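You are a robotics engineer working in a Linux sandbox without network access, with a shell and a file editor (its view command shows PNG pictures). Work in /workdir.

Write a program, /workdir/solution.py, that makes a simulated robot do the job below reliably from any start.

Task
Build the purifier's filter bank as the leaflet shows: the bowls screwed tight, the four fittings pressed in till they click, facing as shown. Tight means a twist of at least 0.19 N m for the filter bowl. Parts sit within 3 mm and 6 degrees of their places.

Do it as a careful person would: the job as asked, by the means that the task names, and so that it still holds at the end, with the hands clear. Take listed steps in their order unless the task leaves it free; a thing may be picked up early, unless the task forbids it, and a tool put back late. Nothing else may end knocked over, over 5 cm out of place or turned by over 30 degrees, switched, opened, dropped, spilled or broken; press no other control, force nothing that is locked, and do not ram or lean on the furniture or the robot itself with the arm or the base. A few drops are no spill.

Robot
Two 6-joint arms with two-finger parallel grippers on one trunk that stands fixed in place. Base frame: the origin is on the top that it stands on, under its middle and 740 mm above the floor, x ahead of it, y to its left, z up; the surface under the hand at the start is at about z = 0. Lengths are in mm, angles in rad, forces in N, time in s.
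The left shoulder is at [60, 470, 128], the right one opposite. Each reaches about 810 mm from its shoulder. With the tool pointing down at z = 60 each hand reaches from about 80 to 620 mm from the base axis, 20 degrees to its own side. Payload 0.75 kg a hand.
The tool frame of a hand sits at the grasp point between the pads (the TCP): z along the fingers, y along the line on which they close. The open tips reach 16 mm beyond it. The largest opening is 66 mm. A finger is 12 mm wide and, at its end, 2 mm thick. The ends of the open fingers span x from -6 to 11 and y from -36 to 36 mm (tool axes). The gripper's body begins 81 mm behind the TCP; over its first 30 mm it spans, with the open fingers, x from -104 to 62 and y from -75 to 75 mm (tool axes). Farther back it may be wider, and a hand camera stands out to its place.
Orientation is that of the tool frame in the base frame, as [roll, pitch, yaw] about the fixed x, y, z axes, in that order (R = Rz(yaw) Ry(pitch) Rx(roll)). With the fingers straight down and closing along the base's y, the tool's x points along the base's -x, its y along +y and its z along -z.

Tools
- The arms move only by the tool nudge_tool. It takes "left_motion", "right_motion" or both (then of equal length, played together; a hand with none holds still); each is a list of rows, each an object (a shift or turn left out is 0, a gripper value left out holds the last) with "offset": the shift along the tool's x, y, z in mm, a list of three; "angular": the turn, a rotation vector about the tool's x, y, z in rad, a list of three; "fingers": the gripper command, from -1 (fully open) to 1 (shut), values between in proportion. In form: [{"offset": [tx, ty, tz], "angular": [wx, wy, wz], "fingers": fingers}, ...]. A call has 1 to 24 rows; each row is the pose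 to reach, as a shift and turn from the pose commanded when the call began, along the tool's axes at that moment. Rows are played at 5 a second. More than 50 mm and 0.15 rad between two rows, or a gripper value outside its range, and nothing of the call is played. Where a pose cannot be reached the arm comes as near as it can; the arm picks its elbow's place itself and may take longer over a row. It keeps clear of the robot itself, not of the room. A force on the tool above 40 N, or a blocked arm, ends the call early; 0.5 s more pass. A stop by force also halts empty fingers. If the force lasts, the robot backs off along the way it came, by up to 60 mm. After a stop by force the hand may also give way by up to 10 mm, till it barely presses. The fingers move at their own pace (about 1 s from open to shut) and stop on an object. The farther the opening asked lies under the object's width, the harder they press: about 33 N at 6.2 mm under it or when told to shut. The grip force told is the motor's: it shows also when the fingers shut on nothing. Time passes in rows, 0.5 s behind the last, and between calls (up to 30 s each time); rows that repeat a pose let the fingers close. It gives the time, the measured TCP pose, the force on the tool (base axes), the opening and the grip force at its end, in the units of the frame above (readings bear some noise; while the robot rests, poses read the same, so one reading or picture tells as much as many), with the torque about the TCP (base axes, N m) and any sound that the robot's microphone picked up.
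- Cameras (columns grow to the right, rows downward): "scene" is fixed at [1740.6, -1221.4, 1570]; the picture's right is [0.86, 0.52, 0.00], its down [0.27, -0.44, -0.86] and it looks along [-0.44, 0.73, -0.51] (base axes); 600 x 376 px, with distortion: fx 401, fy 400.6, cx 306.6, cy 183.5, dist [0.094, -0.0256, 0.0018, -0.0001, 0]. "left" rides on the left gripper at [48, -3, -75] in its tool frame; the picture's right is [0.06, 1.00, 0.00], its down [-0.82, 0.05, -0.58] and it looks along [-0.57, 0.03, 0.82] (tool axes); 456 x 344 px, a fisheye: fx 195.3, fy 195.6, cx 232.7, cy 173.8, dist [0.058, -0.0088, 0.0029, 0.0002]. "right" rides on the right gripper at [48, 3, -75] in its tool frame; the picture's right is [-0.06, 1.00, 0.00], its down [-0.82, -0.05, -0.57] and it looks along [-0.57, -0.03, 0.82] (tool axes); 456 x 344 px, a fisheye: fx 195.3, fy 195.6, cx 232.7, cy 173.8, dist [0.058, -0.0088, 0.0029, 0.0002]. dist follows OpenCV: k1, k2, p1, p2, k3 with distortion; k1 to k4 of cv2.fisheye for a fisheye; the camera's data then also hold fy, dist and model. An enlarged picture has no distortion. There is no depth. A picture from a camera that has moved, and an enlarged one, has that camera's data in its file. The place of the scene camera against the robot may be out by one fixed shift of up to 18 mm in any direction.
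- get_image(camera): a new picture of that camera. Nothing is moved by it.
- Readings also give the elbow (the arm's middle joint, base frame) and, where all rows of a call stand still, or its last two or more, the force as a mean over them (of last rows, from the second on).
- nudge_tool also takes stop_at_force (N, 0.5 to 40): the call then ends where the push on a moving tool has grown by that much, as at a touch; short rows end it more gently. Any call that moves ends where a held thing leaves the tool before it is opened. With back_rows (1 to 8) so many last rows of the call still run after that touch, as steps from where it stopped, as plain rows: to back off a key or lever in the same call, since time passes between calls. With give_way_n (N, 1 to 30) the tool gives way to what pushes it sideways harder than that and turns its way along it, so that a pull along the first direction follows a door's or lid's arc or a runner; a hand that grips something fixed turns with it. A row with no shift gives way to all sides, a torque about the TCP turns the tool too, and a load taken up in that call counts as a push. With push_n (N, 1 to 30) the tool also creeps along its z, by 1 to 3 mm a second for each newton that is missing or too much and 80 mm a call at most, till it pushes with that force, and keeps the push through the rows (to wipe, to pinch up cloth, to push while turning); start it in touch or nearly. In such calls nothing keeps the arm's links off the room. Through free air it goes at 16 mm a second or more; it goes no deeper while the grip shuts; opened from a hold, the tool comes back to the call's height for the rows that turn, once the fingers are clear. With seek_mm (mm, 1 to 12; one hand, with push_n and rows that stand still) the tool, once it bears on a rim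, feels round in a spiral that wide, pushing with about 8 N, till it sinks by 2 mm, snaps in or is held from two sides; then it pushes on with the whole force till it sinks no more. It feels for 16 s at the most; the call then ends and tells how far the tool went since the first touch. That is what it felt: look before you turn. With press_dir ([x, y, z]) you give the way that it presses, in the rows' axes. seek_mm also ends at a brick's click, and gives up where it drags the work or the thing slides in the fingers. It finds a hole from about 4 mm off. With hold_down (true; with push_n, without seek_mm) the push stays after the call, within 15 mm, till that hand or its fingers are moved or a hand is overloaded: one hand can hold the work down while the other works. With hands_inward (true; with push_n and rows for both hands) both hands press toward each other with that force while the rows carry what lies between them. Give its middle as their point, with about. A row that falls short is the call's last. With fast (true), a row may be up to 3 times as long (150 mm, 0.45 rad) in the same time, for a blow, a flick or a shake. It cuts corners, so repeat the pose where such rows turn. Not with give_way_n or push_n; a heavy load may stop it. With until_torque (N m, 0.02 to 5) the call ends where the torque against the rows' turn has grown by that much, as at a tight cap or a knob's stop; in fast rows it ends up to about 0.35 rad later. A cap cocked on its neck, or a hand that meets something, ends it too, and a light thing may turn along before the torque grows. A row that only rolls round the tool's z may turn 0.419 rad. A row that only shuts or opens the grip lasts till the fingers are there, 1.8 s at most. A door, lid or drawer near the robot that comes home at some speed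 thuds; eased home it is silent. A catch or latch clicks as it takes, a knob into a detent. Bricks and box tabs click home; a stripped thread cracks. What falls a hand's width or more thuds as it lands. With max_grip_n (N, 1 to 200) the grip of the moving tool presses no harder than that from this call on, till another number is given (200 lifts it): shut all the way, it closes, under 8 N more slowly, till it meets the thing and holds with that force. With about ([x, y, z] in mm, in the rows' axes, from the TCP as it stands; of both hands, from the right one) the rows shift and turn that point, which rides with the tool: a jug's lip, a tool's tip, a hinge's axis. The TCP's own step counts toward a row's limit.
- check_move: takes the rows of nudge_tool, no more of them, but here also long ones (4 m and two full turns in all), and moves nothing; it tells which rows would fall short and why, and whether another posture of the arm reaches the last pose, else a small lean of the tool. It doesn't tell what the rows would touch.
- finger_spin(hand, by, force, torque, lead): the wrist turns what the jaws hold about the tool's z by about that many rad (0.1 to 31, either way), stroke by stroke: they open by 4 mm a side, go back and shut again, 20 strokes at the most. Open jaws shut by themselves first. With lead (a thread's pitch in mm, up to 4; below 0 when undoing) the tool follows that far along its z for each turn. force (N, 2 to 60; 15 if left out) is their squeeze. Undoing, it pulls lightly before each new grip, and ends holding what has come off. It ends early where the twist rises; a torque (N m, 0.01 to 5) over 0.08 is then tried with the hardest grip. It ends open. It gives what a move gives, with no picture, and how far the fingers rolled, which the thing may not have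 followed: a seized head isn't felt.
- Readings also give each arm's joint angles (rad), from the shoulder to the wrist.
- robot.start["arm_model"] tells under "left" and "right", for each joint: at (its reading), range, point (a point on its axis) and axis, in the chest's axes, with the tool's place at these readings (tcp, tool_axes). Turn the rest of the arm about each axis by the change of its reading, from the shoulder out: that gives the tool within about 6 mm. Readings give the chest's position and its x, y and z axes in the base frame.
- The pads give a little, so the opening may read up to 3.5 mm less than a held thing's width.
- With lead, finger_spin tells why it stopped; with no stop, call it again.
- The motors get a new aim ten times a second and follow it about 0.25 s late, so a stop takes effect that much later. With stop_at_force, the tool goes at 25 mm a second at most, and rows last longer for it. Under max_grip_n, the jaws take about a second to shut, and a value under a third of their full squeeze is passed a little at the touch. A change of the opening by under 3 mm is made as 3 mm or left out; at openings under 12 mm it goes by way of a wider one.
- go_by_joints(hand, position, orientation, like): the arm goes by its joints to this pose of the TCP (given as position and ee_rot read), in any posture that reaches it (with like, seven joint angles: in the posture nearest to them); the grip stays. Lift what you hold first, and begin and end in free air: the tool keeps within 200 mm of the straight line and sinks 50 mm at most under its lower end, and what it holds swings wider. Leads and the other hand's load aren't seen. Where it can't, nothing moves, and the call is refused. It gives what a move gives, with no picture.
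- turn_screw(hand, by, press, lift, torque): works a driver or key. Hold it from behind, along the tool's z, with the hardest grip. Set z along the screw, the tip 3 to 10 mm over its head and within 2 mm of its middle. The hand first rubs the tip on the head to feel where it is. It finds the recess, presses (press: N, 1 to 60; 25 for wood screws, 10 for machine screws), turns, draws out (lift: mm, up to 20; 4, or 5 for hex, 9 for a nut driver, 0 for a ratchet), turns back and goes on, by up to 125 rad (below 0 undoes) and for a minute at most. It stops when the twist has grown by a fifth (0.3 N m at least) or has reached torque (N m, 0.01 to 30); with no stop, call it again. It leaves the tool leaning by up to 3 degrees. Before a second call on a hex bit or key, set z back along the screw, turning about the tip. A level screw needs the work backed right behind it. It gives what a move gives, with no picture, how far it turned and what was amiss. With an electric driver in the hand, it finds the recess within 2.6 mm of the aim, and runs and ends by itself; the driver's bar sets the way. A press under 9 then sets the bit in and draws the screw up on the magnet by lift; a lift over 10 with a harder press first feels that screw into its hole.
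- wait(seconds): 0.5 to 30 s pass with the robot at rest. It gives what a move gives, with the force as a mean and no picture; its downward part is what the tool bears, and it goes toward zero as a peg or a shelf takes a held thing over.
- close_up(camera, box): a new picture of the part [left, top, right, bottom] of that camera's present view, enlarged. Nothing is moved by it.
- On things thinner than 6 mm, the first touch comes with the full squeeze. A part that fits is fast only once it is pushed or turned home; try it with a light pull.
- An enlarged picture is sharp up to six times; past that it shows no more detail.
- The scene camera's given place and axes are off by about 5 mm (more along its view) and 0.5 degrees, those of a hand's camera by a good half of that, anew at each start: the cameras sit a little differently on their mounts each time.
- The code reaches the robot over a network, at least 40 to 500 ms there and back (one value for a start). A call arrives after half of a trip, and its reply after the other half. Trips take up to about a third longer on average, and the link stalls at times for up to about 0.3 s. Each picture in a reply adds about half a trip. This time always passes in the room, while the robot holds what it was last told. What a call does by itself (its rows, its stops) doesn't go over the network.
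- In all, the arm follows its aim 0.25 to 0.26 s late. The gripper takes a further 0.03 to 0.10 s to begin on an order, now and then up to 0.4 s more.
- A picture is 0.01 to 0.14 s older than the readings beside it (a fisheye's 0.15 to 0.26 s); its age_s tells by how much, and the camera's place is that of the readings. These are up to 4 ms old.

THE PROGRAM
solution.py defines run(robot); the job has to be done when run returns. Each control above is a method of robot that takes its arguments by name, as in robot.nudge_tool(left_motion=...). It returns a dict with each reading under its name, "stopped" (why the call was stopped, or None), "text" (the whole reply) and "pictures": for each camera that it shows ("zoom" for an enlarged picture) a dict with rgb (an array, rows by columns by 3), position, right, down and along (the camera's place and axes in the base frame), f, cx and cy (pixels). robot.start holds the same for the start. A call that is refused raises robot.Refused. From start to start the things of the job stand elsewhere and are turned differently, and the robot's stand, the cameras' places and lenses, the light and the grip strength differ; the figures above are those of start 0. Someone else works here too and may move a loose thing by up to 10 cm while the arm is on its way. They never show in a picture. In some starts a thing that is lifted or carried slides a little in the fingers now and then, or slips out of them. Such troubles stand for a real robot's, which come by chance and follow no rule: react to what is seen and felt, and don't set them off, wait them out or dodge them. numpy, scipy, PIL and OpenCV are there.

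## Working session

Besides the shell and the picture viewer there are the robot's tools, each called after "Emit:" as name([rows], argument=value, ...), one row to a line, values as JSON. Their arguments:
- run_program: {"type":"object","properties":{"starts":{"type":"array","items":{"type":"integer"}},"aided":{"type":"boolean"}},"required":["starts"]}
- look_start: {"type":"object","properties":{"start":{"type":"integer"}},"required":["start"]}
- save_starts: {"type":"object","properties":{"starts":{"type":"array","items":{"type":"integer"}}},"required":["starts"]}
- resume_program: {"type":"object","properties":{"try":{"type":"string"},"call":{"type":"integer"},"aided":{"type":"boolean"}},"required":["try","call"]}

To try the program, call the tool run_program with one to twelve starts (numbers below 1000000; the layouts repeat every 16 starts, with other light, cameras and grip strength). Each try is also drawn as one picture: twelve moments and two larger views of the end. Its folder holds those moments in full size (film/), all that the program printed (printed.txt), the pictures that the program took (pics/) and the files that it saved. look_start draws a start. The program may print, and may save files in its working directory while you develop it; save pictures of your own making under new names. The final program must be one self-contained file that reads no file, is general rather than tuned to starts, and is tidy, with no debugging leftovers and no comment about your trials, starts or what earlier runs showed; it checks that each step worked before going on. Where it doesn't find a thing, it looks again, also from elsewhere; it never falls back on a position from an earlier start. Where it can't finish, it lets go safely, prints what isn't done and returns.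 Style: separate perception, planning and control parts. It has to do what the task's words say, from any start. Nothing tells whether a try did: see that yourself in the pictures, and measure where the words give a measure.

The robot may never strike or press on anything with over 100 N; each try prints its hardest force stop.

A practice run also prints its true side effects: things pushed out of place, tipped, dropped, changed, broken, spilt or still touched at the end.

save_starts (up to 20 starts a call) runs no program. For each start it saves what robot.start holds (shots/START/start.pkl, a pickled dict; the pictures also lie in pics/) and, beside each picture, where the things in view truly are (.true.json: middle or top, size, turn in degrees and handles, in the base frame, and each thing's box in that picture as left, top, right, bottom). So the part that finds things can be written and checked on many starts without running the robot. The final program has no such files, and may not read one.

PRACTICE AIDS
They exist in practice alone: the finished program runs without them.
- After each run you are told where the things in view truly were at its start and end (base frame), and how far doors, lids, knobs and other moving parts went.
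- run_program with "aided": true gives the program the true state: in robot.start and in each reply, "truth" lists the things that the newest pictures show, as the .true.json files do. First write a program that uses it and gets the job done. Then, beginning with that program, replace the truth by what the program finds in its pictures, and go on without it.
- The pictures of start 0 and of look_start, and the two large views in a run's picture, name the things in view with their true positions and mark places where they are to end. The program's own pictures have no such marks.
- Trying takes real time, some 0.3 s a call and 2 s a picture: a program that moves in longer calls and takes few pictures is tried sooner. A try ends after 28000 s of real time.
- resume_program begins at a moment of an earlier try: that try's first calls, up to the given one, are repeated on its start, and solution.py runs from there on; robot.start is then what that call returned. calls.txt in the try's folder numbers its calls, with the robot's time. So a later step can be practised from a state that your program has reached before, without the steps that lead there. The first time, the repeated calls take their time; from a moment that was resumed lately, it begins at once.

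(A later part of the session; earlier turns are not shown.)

```bash
cd /workdir; cat $(ls -d runs/* | tail -1)/out.txt
```

```text
[4] search
[4] left 0 q [-1.03  0.47  0.88  0.24  1.49 -0.85] 301 0.75 seen [395.74 -40.28   2.04] head [425.51 -29.8    0.  ] -0.4 [0.41]
[6] search
[6] left 1 q [-1.21  0.44  1.12  0.39  1.29 -1.04] 329 0.81 seen [424.94 -30.8   -0.3 ] head [427.26 -25.05   0.  ] 1.61 [0.43 0.75]
[8] left 2 q [-0.93  0.01  1.88 -0.08  0.48 -0.56] 353 0.8 seen [427.91 -22.74   0.34] head [429.21 -23.92   0.  ] 2.37 [0.72 0.7  0.43]
[10] left 3 q [-0.88  0.62  0.88 -0.18  1.35  0.7 ] 370 0.85 seen [432.31 -22.54   0.56] head [430.83 -24.74   0.  ] 2.25 [1.1  0.97 0.86 0.52]
[12] left 4 q [-0.91  0.64  0.83 -0.11  1.38 -0.74] 326 0.75 seen [430.62 -24.87   0.12] head [431.   -24.98   0.  ] 2.2 [1.08 1.03 0.82 0.52 0.4 ]
[14] left 5 q [-1.04  0.68  0.8   0.14  1.41 -0.07] 341 0.79 seen [430.64 -25.24   0.47] head [430.75 -25.24   0.  ] 2.17 [1.25 0.86 0.75 0.77 0.45 1.21]
[17] search
[17] right 0 q [ 1.01  0.44  0.87 -0.17  1.58  0.81] 299 0.66 seen [418.1  -51.48 -10.03] head [420.22 -32.96   0.  ] 0.95 [1.26 0.87 0.72 0.77 0.44 1.21 0.19]
[19] search
[19] right 1 q [ 1.18  0.26  1.43 -0.5   1.22  1.16] 332 0.72 seen [422.99 -36.03   0.22] head [424.08 -30.18   0.  ] 1.39 [1.26 0.87 0.72 0.77 0.44 1.21 0.98 0.58]
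[21] right 2 q [ 0.87 -0.13  2.06  0.    0.5   0.64] 353 0.64 seen [425.08 -30.19   2.48] head [421.73 -31.9    0.  ] 1.12 [1.25 0.86 0.73 0.78 0.44 1.21 1.23 1.06 0.65]
[23] right 3 q [ 0.8   0.43  1.22  0.13  1.26 -0.67] 379 0.79 seen [420.75 -30.17   0.16] head [420.3  -32.85   0.  ] 0.93 [1.28 0.89 0.69 0.77 0.43 1.21 1.36 1.66 0.48 1.08]
[25] right 4 q [0.85 0.63 0.83 0.03 1.58 0.81] 339 0.65 seen [420.96 -33.1   -0.13] head [420.22 -33.03   0.  ] 0.96 [1.24 0.85 0.76 0.78 0.45 1.21 1.58 1.8  0.6  0.98 1.34]
[27] right 5 q [ 0.97  0.47  1.15 -0.18  1.34  0.16] 337 0.73 seen [420.57 -33.25  -0.34] head [420.2  -33.06   0.  ] 0.97 [1.23 0.84 0.77 0.79 0.46 1.2  1.66 1.68 0.53 1.04 1.4  1.  ]
[28] left [-1.25  0.51 -0.34  4.56  0.25 -2.54  0.01  0.04] [-0.58  0.06  4.94] [ 0.16 -0.27 -0.07]
[28] right [ 1.06 -0.13 -0.27 -0.76 -2.15 -0.83 -0.05 -0.02] [ 4.35 -0.88 -3.56] [-0.27  0.09 -0.  ]
[28] [{'name': 'filter head', 'centre': [419.0, -38.0, 24.0], 'size': [300.0, 132.0, 47.0], 'yaw': 91.0, 'tilt': 0, 'foot_top_z': [0.0, 47.0]}]
[29] err [-0.77 -0.02  1.97 -0.12 -0.16 -0.16]
[31] err [-1.35  0.88  3.57 -0.56 -0.05 -0.32]
[33] err [ 0.79  1.91  0.37 -0.18 -0.18 -0.07]
[35] err [ 0.54 -1.9   4.25 -0.26 -0.12 -0.24]
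[37] err [ 1.09  1.58 -2.52 -0.07  0.11 -0.18]
[39] err [-1.03 -1.24  1.31 -0.3   0.17  0.03]
[41] err [-1.16  2.36  0.    0.16  0.24 -0.26]
[43] err [ 1.45 -2.19  2.29 -0.05 -0.11  0.04]
[45] err [ 1.05  1.32  0.7  -0.11  0.14 -0.52]
[47] err [ 1.39  1.87  0.01  0.27 -0.01 -0.31]
[49] err [ 0.02 -1.08  1.56  0.07  0.09 -0.15]
[51] err [-0.83 -0.6   1.93  0.02 -0.26 -0.26]
[53] err [-1.71  2.67 -0.05  0.09  0.1  -0.2 ]
[55] err [ 0.2   0.23  1.28 -0.02 -0.04 -0.24]
[57] err [ 1.35 -1.33  1.77 -0.34 -0.12 -0.15]
[59] err [ 3.11  0.84  0.42  0.03 -0.14 -0.3 ]
[62] err [ 1.49  1.53  0.03  0.04 -0.14  0.18]
[64] err [ 2.46 -0.66  3.65 -0.06 -0.39  0.13]
[66] err [ 0.46 -0.62  1.88 -0.04 -0.32 -0.1 ]
[68] err [ 0.43  1.09  0.88 -0.03 -0.4  -0.13]
[70] err [-0.38  0.05  1.05  0.16 -0.4  -0.05]
[72] err [-0.15 -0.9   1.23 -0.2  -0.2   0.2 ]
[74] err [-0.45  1.42  1.96  0.12 -0.2   0.03]
[76] err [-0.26  0.87  0.99  0.35  0.05 -0.21]
[78] err [-0.57  0.04  0.42  0.26 -0.4   0.17]
[80] err [-0.22 -2.74  2.57 -0.16 -0.59 -0.06]
[82] err [ 0.73 -0.8   2.75 -0.2  -0.27 -0.25]
[84] err [ 1.09 -2.43  0.54 -0.69 -0.41 -0.02]
[88] 0 0 [ 1.12 -1.04  2.01  0.07 -0.06 -0.2 ] [-3.01 -1.77 -3.75 -0.01  3.85  0.59] [ 1.  1. -1. -1.  1.  1.] [-3.7, -4.3, -2.5]
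[89] 0 1 [ 0.82 -0.73  0.5   0.04 -0.02 -0.31] [-1.85 -0.43 -0.89 -0.84  0.62  3.94] [ 1.  1.  1. -1. -1.  1.] [-0.3, 0.2, 1.4]
[90] 0 2 [ 0.72 -0.72  0.1  -0.05 -0.1  -0.06] [-1.37 -0.42  0.42 -1.77 -0.62 -0.09] [ 1.  1.  1. -1. -1. -1.] [0.7, 1.6, 1.9]
[91] 1 0 [-0.22 -1.11 -0.93 -0.48  0.3   0.03] [-0.45  3.31 -3.69 -2.34  9.96 -0.67] [-1. -1.  1.  1.  1. -1.] [2.2, 2.3, -0.4]
[92] 1 1 [ 0.2  -1.86  0.81 -0.01  0.19 -0.01] [-4.23 -2.66  0.74  3.56  4.56 -4.71] [-1. -1.  1.  1. -1. -1.] [4.3, 4.1, 0.0]
[93] 1 2 [-0.08 -2.24 -1.91 -0.09  0.28 -0.  ] [-4.44 -1.77  8.16  3.68 -1.75 -5.09] [ 1.  1.  1. -1. -1.  1.] [2.2, 1.9, 1.7]
[94] 2 0 [-0.76 -1.7   1.03 -0.13  0.08  0.  ] [-1.3  -4.83  3.26 -0.26  4.15 -1.39] [ 1.  1. -1. -1.  1.  1.] [-4.5, -3.9, -2.2]
[95] 2 1 [ 0.38 -0.56  2.22  0.07 -0.44 -0.05] [ 0.5  -5.52  2.1  -5.05 -3.04  2.05] [ 1.  1. -1. -1. -1.  1.] [-3.2, -4.1, -1.3]
[96] 2 2 [-0.71  0.3   1.96  0.1  -0.01  0.26] [ 0.5  -2.81 -2.1   2.5   3.55 -4.57] [ 1.  1. -1.  1.  1. -1.] [-4.1, -4.0, -2.3]
[97] 3 0 [-0.97 -1.34  0.56  0.05  0.09  0.24] [-2.03 -5.47  5.91  3.95  0.06 -7.15] [ 1. -1.  1. -1. -1.  1.] [4.9, 4.0, 1.2]
[98] 3 1 [-0.33 -0.48  1.12  0.05 -0.32 -0.35] [ 2.13 -5.32  4.8  -6.39 -4.06  9.76] [ 1.  1. -1. -1. -1.  1.] [-3.6, -4.2, -0.6]
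[99] 3 2 [-0.29 -0.43  1.08  0.17 -0.03  0.24] [-1.6  -3.83  2.37  3.8  -1.05 -6.7 ] [-1.  1. -1.  1.  1. -1.] [-4.2, -3.4, -2.7]
[100] 4 0 [ 0.65 -0.47 -0.54  0.16  0.03 -0.14] [-2.59 -0.29  2.57  2.6  -3.99 -0.61] [ 1. -1.  1. -1. -1.  1.] [4.5, 3.9, 0.9]
[101] 4 1 [-0.08 -0.37  0.78  0.13 -0.09 -0.17] [-0.32 -3.11  2.37 -0.29 -1.95  2.82] [ 1. -1. -1. -1.  1.  1.] [1.1, 0.8, -3.1]
[102] 4 2 [ 0.21 -0.35  1.19 -0.04 -0.24  0.05] [ 0.47 -2.55  0.16 -3.52 -0.18  0.13] [ 1.  1. -1. -1.  1. -1.] [-2.8, -2.1, -0.3]
[103] 5 0 [ 0.76  0.08  1.36  0.17  0.03 -0.  ] [-2.35  0.02 -4.31  3.57  2.57 -3.14] [ 1. -1.  1.  1. -1.  1.] [4.4, 3.7, 0.7]
[104] 5 1 [ 0.26 -0.23  1.76  0.17  0.04 -0.  ] [-2.03 -2.1  -2.7   3.48  3.08 -2.78] [ 1. -1.  1. -1. -1.  1.] [4.6, 4.8, 1.0]
[105] 5 2 [-0.27  0.01  0.77  0.06 -0.15 -0.06] [ 1.13 -2.66  1.61 -1.91 -1.61  2.65] [ 1.  1.  1. -1. -1.  1.] [0.1, 0.1, 2.1]
[106] 6 0 [-0.23 -0.72  0.42 -0.2  -0.17 -0.12] [ 1.62 -2.24  1.64 -6.32  1.04  5.16] [ 1.  1. -1. -1.  1.  1.] [-3.5, -3.8, -1.8]
[107] 6 1 [ 0.86  0.17  1.33 -0.09 -0.14 -0.15] [ 0.49  1.12 -5.96 -4.1   4.22  4.04] [-1.  1. -1.  1.  1. -1.] [-4.6, -3.5, -1.3]
[108] 6 2 [ 0.58  0.34  0.33  0.22 -0.   -0.  ] [-1.65  0.27 -0.96  3.46 -2.08 -2.45] [-1.  1.  1.  1. -1. -1.] [1.2, 1.0, 1.9]
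[109] 7 0 [ 0.15  1.3   1.38  0.37 -0.12 -0.01] [ 0.52 -1.12 -1.83  3.45 -3.04  0.  ] [-1.  1. -1.  1.  1. -1.] [-3.6, -4.0, -2.0]
[110] 7 1 [ 0.69 -0.36 -0.48 -0.26 -0.01 -0.06] [-0.02  2.87 -3.06 -4.1   3.03  1.82] [-1.  1.  1. -1.  1. -1.] [0.3, 0.7, 1.0]
[111] 7 2 [-0.31  0.09  0.13  0.17  0.08  0.05] [-0.92 -1.2   1.48  4.01 -1.2  -2.57] [-1. -1.  1.  1. -1. -1.] [4.5, 4.7, 0.0]
[111] real time 243 cpu 4 pictures 40
```

```bash
cd /workdir; ls -la . src dev runs; wc -l src/*.py dev/*.py
```

```text
.:
total 92
drwxr-xr-x 10 agent agent  4096 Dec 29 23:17 .
drwxr-xr-x 22 root  root   4096 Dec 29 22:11 ..
drwxr-xr-x  2 agent agent  4096 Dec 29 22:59 __pycache__
-rw-r--r--  1 agent agent   473 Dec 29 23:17 build.py
drwxr-xr-x  3 agent agent  4096 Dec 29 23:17 dev
-rw-r--r--  1 agent agent   372 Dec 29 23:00 mos.py
drwxr-xr-x  2 agent agent  4096 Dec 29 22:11 pics
drwxr-xr-x  9 agent agent  4096 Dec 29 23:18 runs
drwxr-xr-x 18 agent agent  4096 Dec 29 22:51 shots
-rw-r--r--  1 agent agent 33818 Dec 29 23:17 solution.py
drwxr-xr-x  2 agent agent  4096 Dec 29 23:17 src
drwxr-xr-x  3 agent agent  4096 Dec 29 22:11 start0
-rw-r--r--  1 agent agent  1419 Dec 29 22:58 tools.py
drwxr-xr-x  2 agent agent  4096 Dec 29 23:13 view

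dev:
total 96
drwxr-xr-x  3 agent agent  4096 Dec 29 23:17 .
drwxr-xr-x 10 agent agent  4096 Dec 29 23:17 ..
drwxr-xr-x  2 agent agent  4096 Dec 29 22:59 __pycache__
-rw-r--r--  1 agent agent  3310 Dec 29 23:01 ba.py
-rw-r--r--  1 agent agent  4055 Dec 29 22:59 base.py
-rw-r--r--  1 agent agent  1676 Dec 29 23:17 e1.py
-rw-r--r--  1 agent agent  3445 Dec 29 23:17 e2.py
-rw-r--r--  1 agent agent 28645 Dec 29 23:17 lib.py
-rw-r--r--  1 agent agent  1724 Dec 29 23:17 recorder.py
-rw-r--r--  1 agent agent   925 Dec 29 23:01 t1.py
-rw-r--r--  1 agent agent   781 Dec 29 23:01 t2.py
-rw-r--r--  1 agent agent  3359 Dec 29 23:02 t3.py
-rw-r--r--  1 agent agent  1125 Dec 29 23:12 t4.py
-rw-r--r--  1 agent agent   862 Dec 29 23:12 t5.py
-rw-r--r--  1 agent agent  2607 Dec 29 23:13 t6.py
-rw-r--r--  1 agent agent  1463 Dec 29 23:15 t7.py
-rw-r--r--  1 agent agent  1183 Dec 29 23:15 t8.py
-rw-r--r--  1 agent agent  3020 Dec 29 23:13 vis0.py

runs:
total 36
drwxr-xr-x  9 agent agent 4096 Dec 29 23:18 .
drwxr-xr-x 10 agent agent 4096 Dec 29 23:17 ..
drwxr-xr-x  3 agent agent 4096 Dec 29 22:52 002_start1
drwxr-xr-x  4 agent agent 4096 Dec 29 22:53 003_start0
drwxr-xr-x  4 agent agent 4096 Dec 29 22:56 004_start0
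drwxr-xr-x  4 agent agent 4096 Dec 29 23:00 005_start0
drwxr-xr-x  4 agent agent 4096 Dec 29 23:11 006_start0
drwxr-xr-x  4 agent agent 4096 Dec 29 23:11 006_start2
drwxr-xr-x  4 agent agent 4096 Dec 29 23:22 007_start0

src:
total 52
drwxr-xr-x  2 agent agent  4096 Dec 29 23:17 .
drwxr-xr-x 10 agent agent  4096 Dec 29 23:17 ..
-rw-r--r--  1 agent agent   475 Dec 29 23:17 00_head.py
-rw-r--r--  1 agent agent  4460 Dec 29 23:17 10_geometry.py
-rw-r--r--  1 agent agent  4731 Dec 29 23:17 20_models.py
-rw-r--r--  1 agent agent 10152 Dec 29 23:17 30_vision.py
-rw-r--r--  1 agent agent  3112 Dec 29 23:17 40_calibration.py
-rw-r--r--  1 agent agent  5705 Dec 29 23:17 50_control.py
   14 src/00_head.py
  132 src/10_geometry.py
  113 src/20_models.py
  204 src/30_vision.py
   76 src/40_calibration.py
  130 src/50_control.py
   56 dev/ba.py
   74 dev/base.py
   29 dev/e1.py
   60 dev/e2.py
  679 dev/lib.py
   34 dev/recorder.py
   13 dev/t1.py
   17 dev/t2.py
   46 dev/t3.py
   22 dev/t4.py
   14 dev/t5.py
   42 dev/t6.py
   24 dev/t7.py
   19 dev/t8.py
   49 dev/vis0.py
 1847 total
```

```bash
cd /workdir; cat src/00_head.py src/10_geometry.py src/20_models.py
```

```text
"""Builds the purifier's filter bank with two soft, roughly calibrated arms.

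The file has five parts: geometry, models of the things, perception, control and
planning, followed by the job itself. Lengths are in mm, angles in rad.
"""
from dataclasses import dataclass, field

import cv2
import numpy as np
from scipy.ndimage import gaussian_filter1d, maximum_filter
from scipy.optimize import least_squares
from scipy.spatial.transform import Rotation

cv2.setNumThreads(1)
# ======================================================================================
# Geometry
# ======================================================================================

X, Y, Z = np.eye(3)
DEG = np.pi / 180


def turn(vector):
    """The rotation matrix of a rotation vector."""
    return cv2.Rodrigues(np.asarray(vector, float))[0]


def turn_vector(matrix):
    return Rotation.from_matrix(matrix).as_rotvec()


def unit(v):
    return v / (np.linalg.norm(v, axis=-1, keepdims=True) + 1e-12)


def wrap(angle):
    return (angle + np.pi) % (2 * np.pi) - np.pi


def bearing(v):
    return float(np.arctan2(v[1], v[0]))


def turn_between(a, b):
    """The shortest rotation that takes the unit vector a to b."""
    axis = np.cross(a, b)
    return turn(unit(axis) * np.arctan2(np.linalg.norm(axis), a @ b))


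class Pose:
    """A place p and axes R (as columns)."""

    def __init__(self, p=(0, 0, 0), R=np.eye(3)):
        self.p, self.R = np.array(p, float), np.array(R, float)

    def __matmul__(self, other):
        return Pose(self.at(other.p), self.R @ other.R)

    def at(self, points):
        return np.asarray(points, float) @ self.R.T + self.p

    def local(self, points):
        return (np.asarray(points, float) - self.p) @ self.R

    def inverse(self):
        return Pose(-self.R.T @ self.p, self.R.T)

    def shifted(self, step):
        return Pose(self.p + step, self.R)

    def twisted(self, twist):
        """Shifted by twist[:3] and turned about its own origin by twist[3:]."""
        return Pose(self.p + twist[:3], turn(twist[3:]) @ self.R)

    def twist_to(self, other):
        return np.r_[other.p - self.p, turn_vector(other.R @ self.R.T)]

    def turned_about(self, point, vector):
        R = turn(vector)
        return Pose(point + R @ (self.p - point), R @ self.R)

    @property
    def axis(self):
        return self.R[:, 2]

    @property
    def yaw(self):
        return bearing(self.R[:, 0])


def upright(p, yaw=0.0):
    return Pose(p, turn(Z * yaw))


def tool_axes(heading, lean):
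    """Tool axes with level jaws, the fingers leaning from straight down toward a heading."""
    return turn(Z * heading) @ turn(Y * (np.pi - lean))


class Kinematics:
    """One arm: waist, shoulder, elbow, forearm roll, wrist pitch and wrist roll."""

    UPPER = np.array([60.0, 0.0, 300.0])
    FORE = 300.0
    HAND = 199.7
    LOW = np.array([-3.05, -1.81, 0.22, -3.05, -1.83, -3.05])
    HIGH = np.array([3.05, 1.22, 3.10, 3.05, 2.19, 3.05])

    def __init__(self, shoulder):
        self.shoulder = np.array(shoulder, float)

    def chain(self, q):
        """The tool's pose, and each joint's axis with a point on it."""
        waist = turn(Z * q[0])
        upper = waist @ turn(Y * q[1])
        fore = upper @ turn(Y * q[2])
        rolled = fore @ turn(Z * q[3])
        pitched = rolled @ turn(Y * q[4])
        elbow = self.shoulder + upper @ self.UPPER
        wrist = elbow + fore[:, 2] * self.FORE
        tool = Pose(wrist + pitched[:, 2] * self.HAND, pitched @ turn(Z * q[5]))
        axes = np.array([Z, waist[:, 1], waist[:, 1], fore[:, 2], rolled[:, 1], pitched[:, 2]])
        return tool, axes, np.array([self.shoulder, self.shoulder, elbow, wrist, wrist, wrist])

    def forward(self, q):
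        return self.chain(q)[0]

    def jacobian(self, q, point):
        _, axes, points = self.chain(q)
        return np.vstack([np.cross(axes, point - points).T, axes.T])

    def stretch(self, tool):
        """How far the wrist is from the shoulder."""
        return float(np.linalg.norm(tool.p - self.HAND * tool.axis - self.shoulder))

    def inverse(self, tool):
        """Joint angles with the elbow up and the wrist unflipped; the arm is stretched
        out toward a pose that lies too far off."""
        wrist = tool.p - self.HAND * tool.axis - self.shoulder
        upper, crank = np.linalg.norm(self.UPPER), np.arctan2(self.UPPER[0], self.UPPER[2])
        cosine = (wrist @ wrist - upper ** 2 - self.FORE ** 2) / (2 * upper * self.FORE)
        bend = np.arccos(np.clip(cosine, -1, 1))
        lift = np.arctan2(self.FORE * np.sin(bend), upper + self.FORE * np.cos(bend))
        q = [bearing(wrist), np.arctan2(np.hypot(*wrist[:2]), wrist[2]) - lift - crank, bend + crank]
        M = (turn(Z * q[0]) @ turn(Y * (q[1] + q[2]))).T @ tool.R
        return np.array(q + [bearing(M[:, 2]), np.arccos(np.clip(M[2, 2], -1, 1)), np.arctan2(M[2, 1], -M[2, 0])])
# ======================================================================================
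# Models of the things
# ======================================================================================


def across(axis):
    """Two unit vectors at right angles to an axis and to each other."""
    first = unit(np.cross(axis, X if abs(axis[0]) < 0.8 else Y))
    return first, np.cross(axis, first)


@dataclass
class Shape:
    """What a thing looks like, in its own frame: the edges to look for and the cylinders
    that hide what lies behind them."""

    rims: list = field(default_factory=list)     # (middle, axis, radius)
    walls: list = field(default_factory=list)    # (one end, other end, radius)
    lines: list = field(default_factory=list)    # (one end, other end)
    solids: list = field(default_factory=list)   # (one end, other end, radius)

    def rim(self, z, radius, xy=(0, 0)):
        self.rims.append((np.array([*xy, z], float), Z, radius))
        return self

    def wall(self, low, high, radius, xy=(0, 0)):
        self.walls.append((np.array([*xy, low], float), np.array([*xy, high], float), radius))
        return self

    def solid(self, low, high, radius, xy=(0, 0)):
        self.solids.append((np.array([*xy, low], float), np.array([*xy, high], float), radius))
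        return self

    def line(self, a, b):
        self.lines.append((np.array(a, float), np.array(b, float)))
        return self

    def edges(self, eye, spacing):
        """Points on the edges as seen from an eye, with the edges' directions."""
        points, tangents = [], []

        def add_line(a, b):
            count = max(2, int(np.linalg.norm(b - a) / spacing))
            points.append(a + np.outer((np.arange(count) + 0.5) / count, b - a))
            tangents.append(np.tile(unit(b - a), (count, 1)))

        for middle, axis, radius in self.rims:
            u, v = across(axis)
            angles = np.linspace(0, 2 * np.pi, max(16, int(2 * np.pi * radius / spacing)), endpoint=False)
            cos, sin = np.cos(angles)[:, None], np.sin(angles)[:, None]
            points.append(middle + radius * (cos * u + sin * v))
            tangents.append(cos * v - sin * u)
        for a, b, radius in self.walls:
            axis = unit(b - a)
            toward = (eye - a) - axis * ((eye - a) @ axis)
            ratio = radius / (np.linalg.norm(toward) + 1e-9)
            if ratio < 1:
                side = np.cross(axis, unit(toward)) * np.sqrt(1 - ratio ** 2)
                for sign in (-1, 1):
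                    out = radius * (unit(toward) * ratio + sign * side)
                    add_line(a + out, b + out)
        for a, b in self.lines:
            add_line(a, b)
        return np.vstack(points), np.vstack(tangents)

    def hides(self, points, eye, margin):
        """Which points lie behind the thing's solids, each grown by a margin."""
        hidden = np.zeros(len(points), bool)
        for a, b, radius in self.solids:
            axis, length = unit(b - a), np.linalg.norm(b - a)
            start, step = points - a, eye - points
            height, climb = start @ axis, step @ axis + 1e-9
            start, step = start - np.outer(height, axis), step - np.outer(climb, axis)
            ends = np.array([-margin - height, length + margin - height]) / climb
            first, last = np.maximum(ends.min(0), 0), np.minimum(ends.max(0), 1)
            nearest = np.clip(-(start * step).sum(1) / ((step * step).sum(1) + 1e-9), first, last)
            gap = np.linalg.norm(start + nearest[:, None] * step, axis=1)
            hidden |= (first < last) & (gap < radius + margin)
        return hidden


# The head's frame has its origin on the table, x toward the ports and y from IN to OUT.
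SOCKETS = [(-17.0, y) for y in (-82.0, 0.0, 82.0)]
PORTS = [(46.1, y) for y in (-123.0, -41.0, 41.0, 123.0)]
DECK, COLLAR_TOP, PEG_TOP, PORT_TOP = 24.0, 40.0, 47.0, 38.2
TRAY_TOP = 4.0


def head_shape():
    shape = Shape().line((62.5, -135, DECK), (62.5, 135, DECK))
    for xy in SOCKETS:
        shape.rim(COLLAR_TOP, 32.8, xy).rim(COLLAR_TOP, 27.55, xy)
        shape.rim(PEG_TOP, 3.75, xy).wall(38, 44, 5.54, xy).solid(DECK, PEG_TOP - 1.5, 5.5, xy)
    for xy in PORTS:
        shape.rim(PORT_TOP, 4.87, xy).rim(PORT_TOP, 10.35, xy).solid(DECK, PORT_TOP, 10.35, xy)
    return shape


HEAD = head_shape()


@dataclass
class Body:
    """A shape at a pose. The columns of spread are the twists by which it may be off."""

    shape: Shape
    pose: Pose
    spread: np.ndarray = field(default_factory=lambda: np.zeros((6, 0)))


def spread_of(*sigmas):
    """A spread with independent errors along and about the base axes."""
    return np.diag(sigmas)[:, np.array(sigmas) > 0]
```

```bash
cd /workdir; cat src/30_vision.py src/40_calibration.py
```

```text
# ======================================================================================
# Perception: pictures and the fitting of edges
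# ======================================================================================


def camera_pose(picture):
    axes = np.array([picture["right"], picture["down"], picture["along"]], float).T
    return Pose(picture["position"], Rotation.from_matrix(axes).as_matrix())


def lens_pixels(picture, pose, points):
    """Where points appear in a camera's own, distorted picture."""
    x, y, z = pose.local(points).T
    k = picture["dist"]
    if picture["model"] == "fisheye":
        radius = np.hypot(x, y) + 1e-9
        angle = np.arctan2(radius, z)
        scale = angle * (1 + sum(k[i] * angle ** (2 * i + 2) for i in range(4))) / radius
    else:
        square = (x * x + y * y) / z ** 2
        scale = (1 + k[0] * square + k[1] * square ** 2) / z
    return np.c_[picture["cx"] + picture["f"] * x * scale, picture["cy"] + picture["fy"] * y * scale]


class View:
    """An undistorted picture and the camera's pose as well as it is known."""

    def __init__(self, picture, pose):
        self.rgb = picture["rgb"].astype(np.float32)
        self.f, self.centre = picture["f"], np.array([picture["cx"], picture["cy"]])
        self.pose = pose
        self.clear = np.ones(self.rgb.shape[:2], np.uint8)

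    def pixels(self, points):
        local = self.pose.local(points)
        return self.centre + self.f * local[..., :2] / np.maximum(local[..., 2:], 1e-3)

    def rays(self, pixels):
        flat = (np.asarray(pixels, float) - self.centre) / self.f
        return unit(flat @ self.pose.R[:, :2].T + self.pose.axis)

    def on_level(self, pixels, z):
        rays = self.rays(pixels)
        return self.pose.p + rays * (z - self.pose.p[2]) / rays[..., 2:]

    def sample(self, image, pixels):
        """An image's values at a two-dimensional array of pixels."""
        grid = np.clip(pixels, -1e4, 1e4).astype(np.float32)
        return cv2.remap(image, grid[..., 0], grid[..., 1], cv2.INTER_LINEAR, borderMode=cv2.BORDER_REPLICATE)

    def shows(self, pixels):
        """Which pixels lie in the picture and are not covered by the robot's own hand."""
        height, width = self.clear.shape
        u, v = np.moveaxis(np.clip(np.round(pixels), -1, 1e4).astype(int), -1, 0)
        inside = (u >= 3) & (u < width - 3) & (v >= 3) & (v < height - 3)
        return inside & (self.clear[np.clip(v, 0, height - 1), np.clip(u, 0, width - 1)] > 0)

    def cover(self, corners):
        """Marks the outline of a convex thing in front of the camera as covered."""
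        hull = cv2.convexHull(np.clip(self.pixels(corners), -3e4, 3e4).astype(np.int32))
        cv2.fillConvexPoly(self.clear, hull, 0)


def visible_edges(view, body, others, spacing=8.0):
    """A body's edge points in view, some pixels apart, with their directions."""
    eye = view.pose.p
    step = spacing * np.linalg.norm(body.pose.p - eye) / view.f
    points, tangents = body.shape.edges(body.pose.local(eye), step)
    keep = ~body.shape.hides(points, body.pose.local(eye), -0.25)
    points, tangents = body.pose.at(points[keep]), tangents[keep] @ body.pose.R.T
    keep = view.shows(view.pixels(points))
    for other in others:
        if other is not body:
            keep &= ~other.shape.hides(other.pose.local(points), other.pose.local(eye), 0.6)
    return points[keep], tangents[keep]


def edge_normals(view, points, tangents):
    along = unit(view.pixels(points + 0.05 * tangents) - view.pixels(points))
    return np.c_[along[:, 1], -along[:, 0]]


def nearest_edges(view, pixels, normals, reach):
    """For each pixel: how far along its normal the likeliest edge lies, and if one does."""
    steps = np.arange(-reach - 3, reach + 4)
    line = pixels[:, None] + steps[None, :, None] * normals[:, None]
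    sideways = normals[:, None, ::-1] * [-1, 1]
    profile = np.mean([view.sample(view.rgb, line + k * sideways) for k in range(-2, 3)], axis=0)
    slope = np.linalg.norm(gaussian_filter1d(profile, 1.0, axis=1, order=1), axis=2) / np.sqrt(3)
    before, middle, after = slope[:, :-2], slope[:, 1:-1], slope[:, 2:]
    peak = (middle > before) & (middle >= after) & (middle > 1.8) & (np.abs(steps[1:-1]) <= reach)
    score = peak * np.sqrt(middle) * np.exp(-2.0 * (steps[1:-1] / reach) ** 2)
    best = (np.arange(len(pixels)), score.argmax(1))
    fraction = 0.5 * (before[best] - after[best]) / (before[best] - 2 * middle[best] + after[best] - 1e-9)
    return steps[1:-1][best[1]] + np.clip(fraction, -1, 1), score[best] > 0


@dataclass
class Fit:
    """How well a body's edges were found: their number in view, the share that was met,
    and the information that they give on the body's pose."""

    count: int = 0
    share: float = 0.0
    information: np.ndarray = field(default_factory=lambda: np.zeros((6, 6)))


def fit_body(view, body, others=(), reaches=(10, 6, 4, 3), prior=None):
    """Moves a body, within its spread about a prior pose, till its edges lie on the picture's."""
    prior = prior or body.pose
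    weights = np.linalg.lstsq(body.spread, prior.twist_to(body.pose), rcond=None)[0]
    fit = Fit()
    for reach in reaches:
        points, tangents = visible_edges(view, body, others)
        if len(points) < 8:
            return Fit()
        normals = edge_normals(view, points, tangents)
        offsets, found = nearest_edges(view, view.pixels(points), normals, reach)
        local = view.pose.local(points)
        slope = np.c_[normals, -(normals * local[:, :2]).sum(1) / local[:, 2]] * view.f / local[:, 2:]
        slope = slope @ view.pose.R.T
        jacobian = np.c_[slope, np.cross(points - body.pose.p, slope)]
        design, change = jacobian @ body.spread, np.zeros(len(weights))
        for scale in np.geomspace(reach / 2, max(0.5, reach / 8), 6):
            trust = found / (1 + ((offsets - design @ change) / scale) ** 2) / 1.5 ** 2
            normal = design.T @ (trust[:, None] * design) + np.eye(len(weights))
            change = np.linalg.solve(normal, design.T @ (trust * offsets) - weights)
        weights = weights + change
        body.pose = prior.twisted(body.spread @ weights)
        met = found & (np.abs(offsets - design @ change) < 1.0)
        fit = Fit(len(points), float(met.mean()), jacobian.T @ (trust[:, None] * jacobian))
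    return fit


# --------------------------------------------------------------------------------------
# Finding the head
# --------------------------------------------------------------------------------------

HEAD_AREA = np.array([[240, -330], [760, 330]])


def plan_view(view, area, z, step=1.0):
    """The picture laid flat on a level plane (rows along x), and where it shows that plane."""
    x, y = np.meshgrid(*(np.arange(low, high, step) for low, high in area.T), indexing="ij")
    pixels = view.pixels(np.stack([x, y, np.full(x.shape, z)], axis=-1))
    return view.sample(cv2.GaussianBlur(view.rgb, (0, 0), 0.8), pixels), view.shows(pixels)


def ring_response(slopes, radius, width):
    """For each cell: how much brighter it gets outward across a ring round that cell."""
    half = int(radius + 3 * width + 1)
    x, y = np.mgrid[-half:half + 1, -half:half + 1]
    distance = np.hypot(x, y) + 1e-6
    ring = np.exp(-0.5 * ((distance - radius) / width) ** 2)
    ring /= ring.sum() * distance
    return sum(cv2.filter2D(slope, -1, (ring * d).astype(np.float32)) for slope, d in zip(slopes, (x, y)))


def head_marks(view):
    """The middles of the collars and ports in the head's frame, and their pixels."""
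    flat, shown = plan_view(view, HEAD_AREA, COLLAR_TOP - 1)
    slopes = np.gradient(cv2.GaussianBlur(np.log(flat.min(2) + 30), (0, 0), 1))
    slopes = [slope * shown / (np.hypot(*slopes) + 0.015) for slope in slopes]
    white = cv2.blur(((flat.min(2) > 0.7 * flat.max(2)) & (flat.min(2) > 70)).astype(np.float32), (15, 15))
    scales = (0.92, 1.0, 1.08)
    collars = white * np.max([ring_response(slopes, 26.5 * s, 1.3) - 0.5 * ring_response(slopes, 34 * s, 1.3)
                              for s in scales], axis=0)
    holes = white * np.clip(ring_response(slopes, 5, 1), 0, 1)
    marks = np.array([(*xy, COLLAR_TOP) for xy in SOCKETS] + [(*xy, PORT_TOP) for xy in PORTS])
    maps = [collars] * 3 + [holes] * 4
    slack = [np.pad(maximum_filter(m, 13), 160) for m in (collars, holes)]
    rows, columns = collars.shape
    best = (-1.0, None)
    for yaw in np.arange(-40, 41, 2) * DEG:
        for scale in scales:
            cells = np.round(scale * marks @ turn(Z * yaw).T)[:, :2].astype(int) + 160
            total = sum(slack[i >= 3][x:x + rows:2, y:y + columns:2] for i, (x, y) in enumerate(cells))
            if total.max() > best[0]:
                best = (total.max(), cells - 160 + 2 * np.array(np.unravel_index(total.argmax(), total.shape)))
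    found = []
    for mark, response, cell in zip(marks, maps, best[1]):
        corner = np.maximum(cell - 6, 0)
        patch = response[corner[0]:corner[0] + 13, corner[1]:corner[1] + 13]
        if patch.size and patch.max() > 0.3:
            xy = HEAD_AREA[0] + corner + np.unravel_index(patch.argmax(), patch.shape)
            found.append((mark, view.pixels(np.r_[xy, COLLAR_TOP - 1])))
    return found


def find_head(view, others=()):
    """Searches a picture for the head. Gives its body and the fit, or None."""
    found = head_marks(view)
    if len(found) < 5:
        return None
    marks, pixels = (np.array(part) for part in zip(*found))
    flat = view.on_level(pixels, COLLAR_TOP - 1)
    a, b = ((p - p.mean(0))[:, :2] @ [1, 1j] for p in (marks, flat))
    axes = turn(Z * np.angle((b * a.conj()).sum()))
    guess = Pose((flat.mean(0) - axes @ marks.mean(0)) * [1, 1, 0], axes)
    sigmas = np.array([20, 20, 15, 0.08, 0.08, 0.08])
    solved = least_squares(lambda w: np.r_[(view.pixels(guess.twisted(w * sigmas).at(marks)) - pixels).ravel(), 2 * w],
                           np.zeros(6), loss="soft_l1", f_scale=2)
    body = Body(HEAD, guess.twisted(solved.x * sigmas), np.diag(sigmas / 2))
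    return body, fit_body(view, body, others, (8, 6, 4, 3, 3))
# --------------------------------------------------------------------------------------
# Calibration: where a hand and its camera truly are
# --------------------------------------------------------------------------------------


class ArmModel:
    """Turns an arm's readings into true poses. Its errors are an offset of each joint, a sag
    of shoulder and elbow that grows with the reach, and a shift and turn of the camera."""

    SIGMAS = np.r_[[0.035, 0.015, 0.015, 0.07, 0.03, 0.05], [0.006, 0.004], [3.5] * 3, [0.008] * 3]

    def __init__(self, kinematics, mount):
        self.kinematics, self.nominal_mount = kinematics, mount
        self.errors = np.zeros(len(self.SIGMAS))

    def offsets(self, q):
        forearm = np.sin(q[1] + q[2])
        load = np.array([0, np.sin(q[1] + 0.2) + forearm - 1.5, forearm - 1, 0, 0, 0])
        return self.errors[:6] + load * np.r_[0, self.errors[6:8], 0, 0, 0]

    def tool(self, q):
        """The tool's true pose at these readings."""
        return self.kinematics.forward(q + self.offsets(q))

    def readings(self, tool):
        """The readings at which the tool truly has this pose."""
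        q = self.kinematics.inverse(tool)
        return q - self.offsets(q)

    @property
    def mount(self):
        return self.nominal_mount.twisted(self.errors[8:])

    def readings_of(self, picture):
        return self.kinematics.inverse(camera_pose(picture) @ self.nominal_mount.inverse())


@dataclass
class Sighting:
    """The head as one hand's camera saw it: its pose in the camera's frame, with the square
    root of the information on that pose."""

    model: ArmModel
    q: np.ndarray
    seen: Pose
    weight: np.ndarray

    @classmethod
    def of(cls, model, q, view, body, fit):
        floor = np.diag(np.r_[[0.25] * 3, [0.0015] * 3] ** 2)
        covariance = np.linalg.inv(fit.information + 1e-6 * np.eye(6)) + floor
        weight = np.linalg.cholesky(np.linalg.inv(covariance)).T
        return cls(model, q, view.pose.inverse() @ body.pose, weight)

    def residual(self, head):
        return self.weight @ head.twist_to(self.model.tool(self.q) @ self.model.mount @ self.seen)


def calibrate(models, sightings, head):
    """Sets the arms' errors so that all sightings agree on one head that stands on the table.
    Gives that head's pose and each sighting's misfit."""
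    count = len(ArmModel.SIGMAS)

    def apply(weights):
        for i, model in enumerate(models):
            model.errors = weights[3 + i * count:3 + (i + 1) * count] * ArmModel.SIGMAS
        return upright([*weights[:2], 0], weights[2] / 200)

    def residuals(weights):
        pose = apply(weights)
        misfits = [sighting.residual(pose) for sighting in sightings]
        return np.concatenate([m / (1 + m @ m / 40) ** 0.35 for m in misfits] + [weights[3:]])

    start = np.concatenate([head.p[:2], [head.yaw * 200]] + [m.errors / ArmModel.SIGMAS for m in models])
    head = apply(least_squares(residuals, start, max_nfev=25, ftol=1e-4).x)
    return head, [float(np.linalg.norm(sighting.residual(head))) for sighting in sightings]
```

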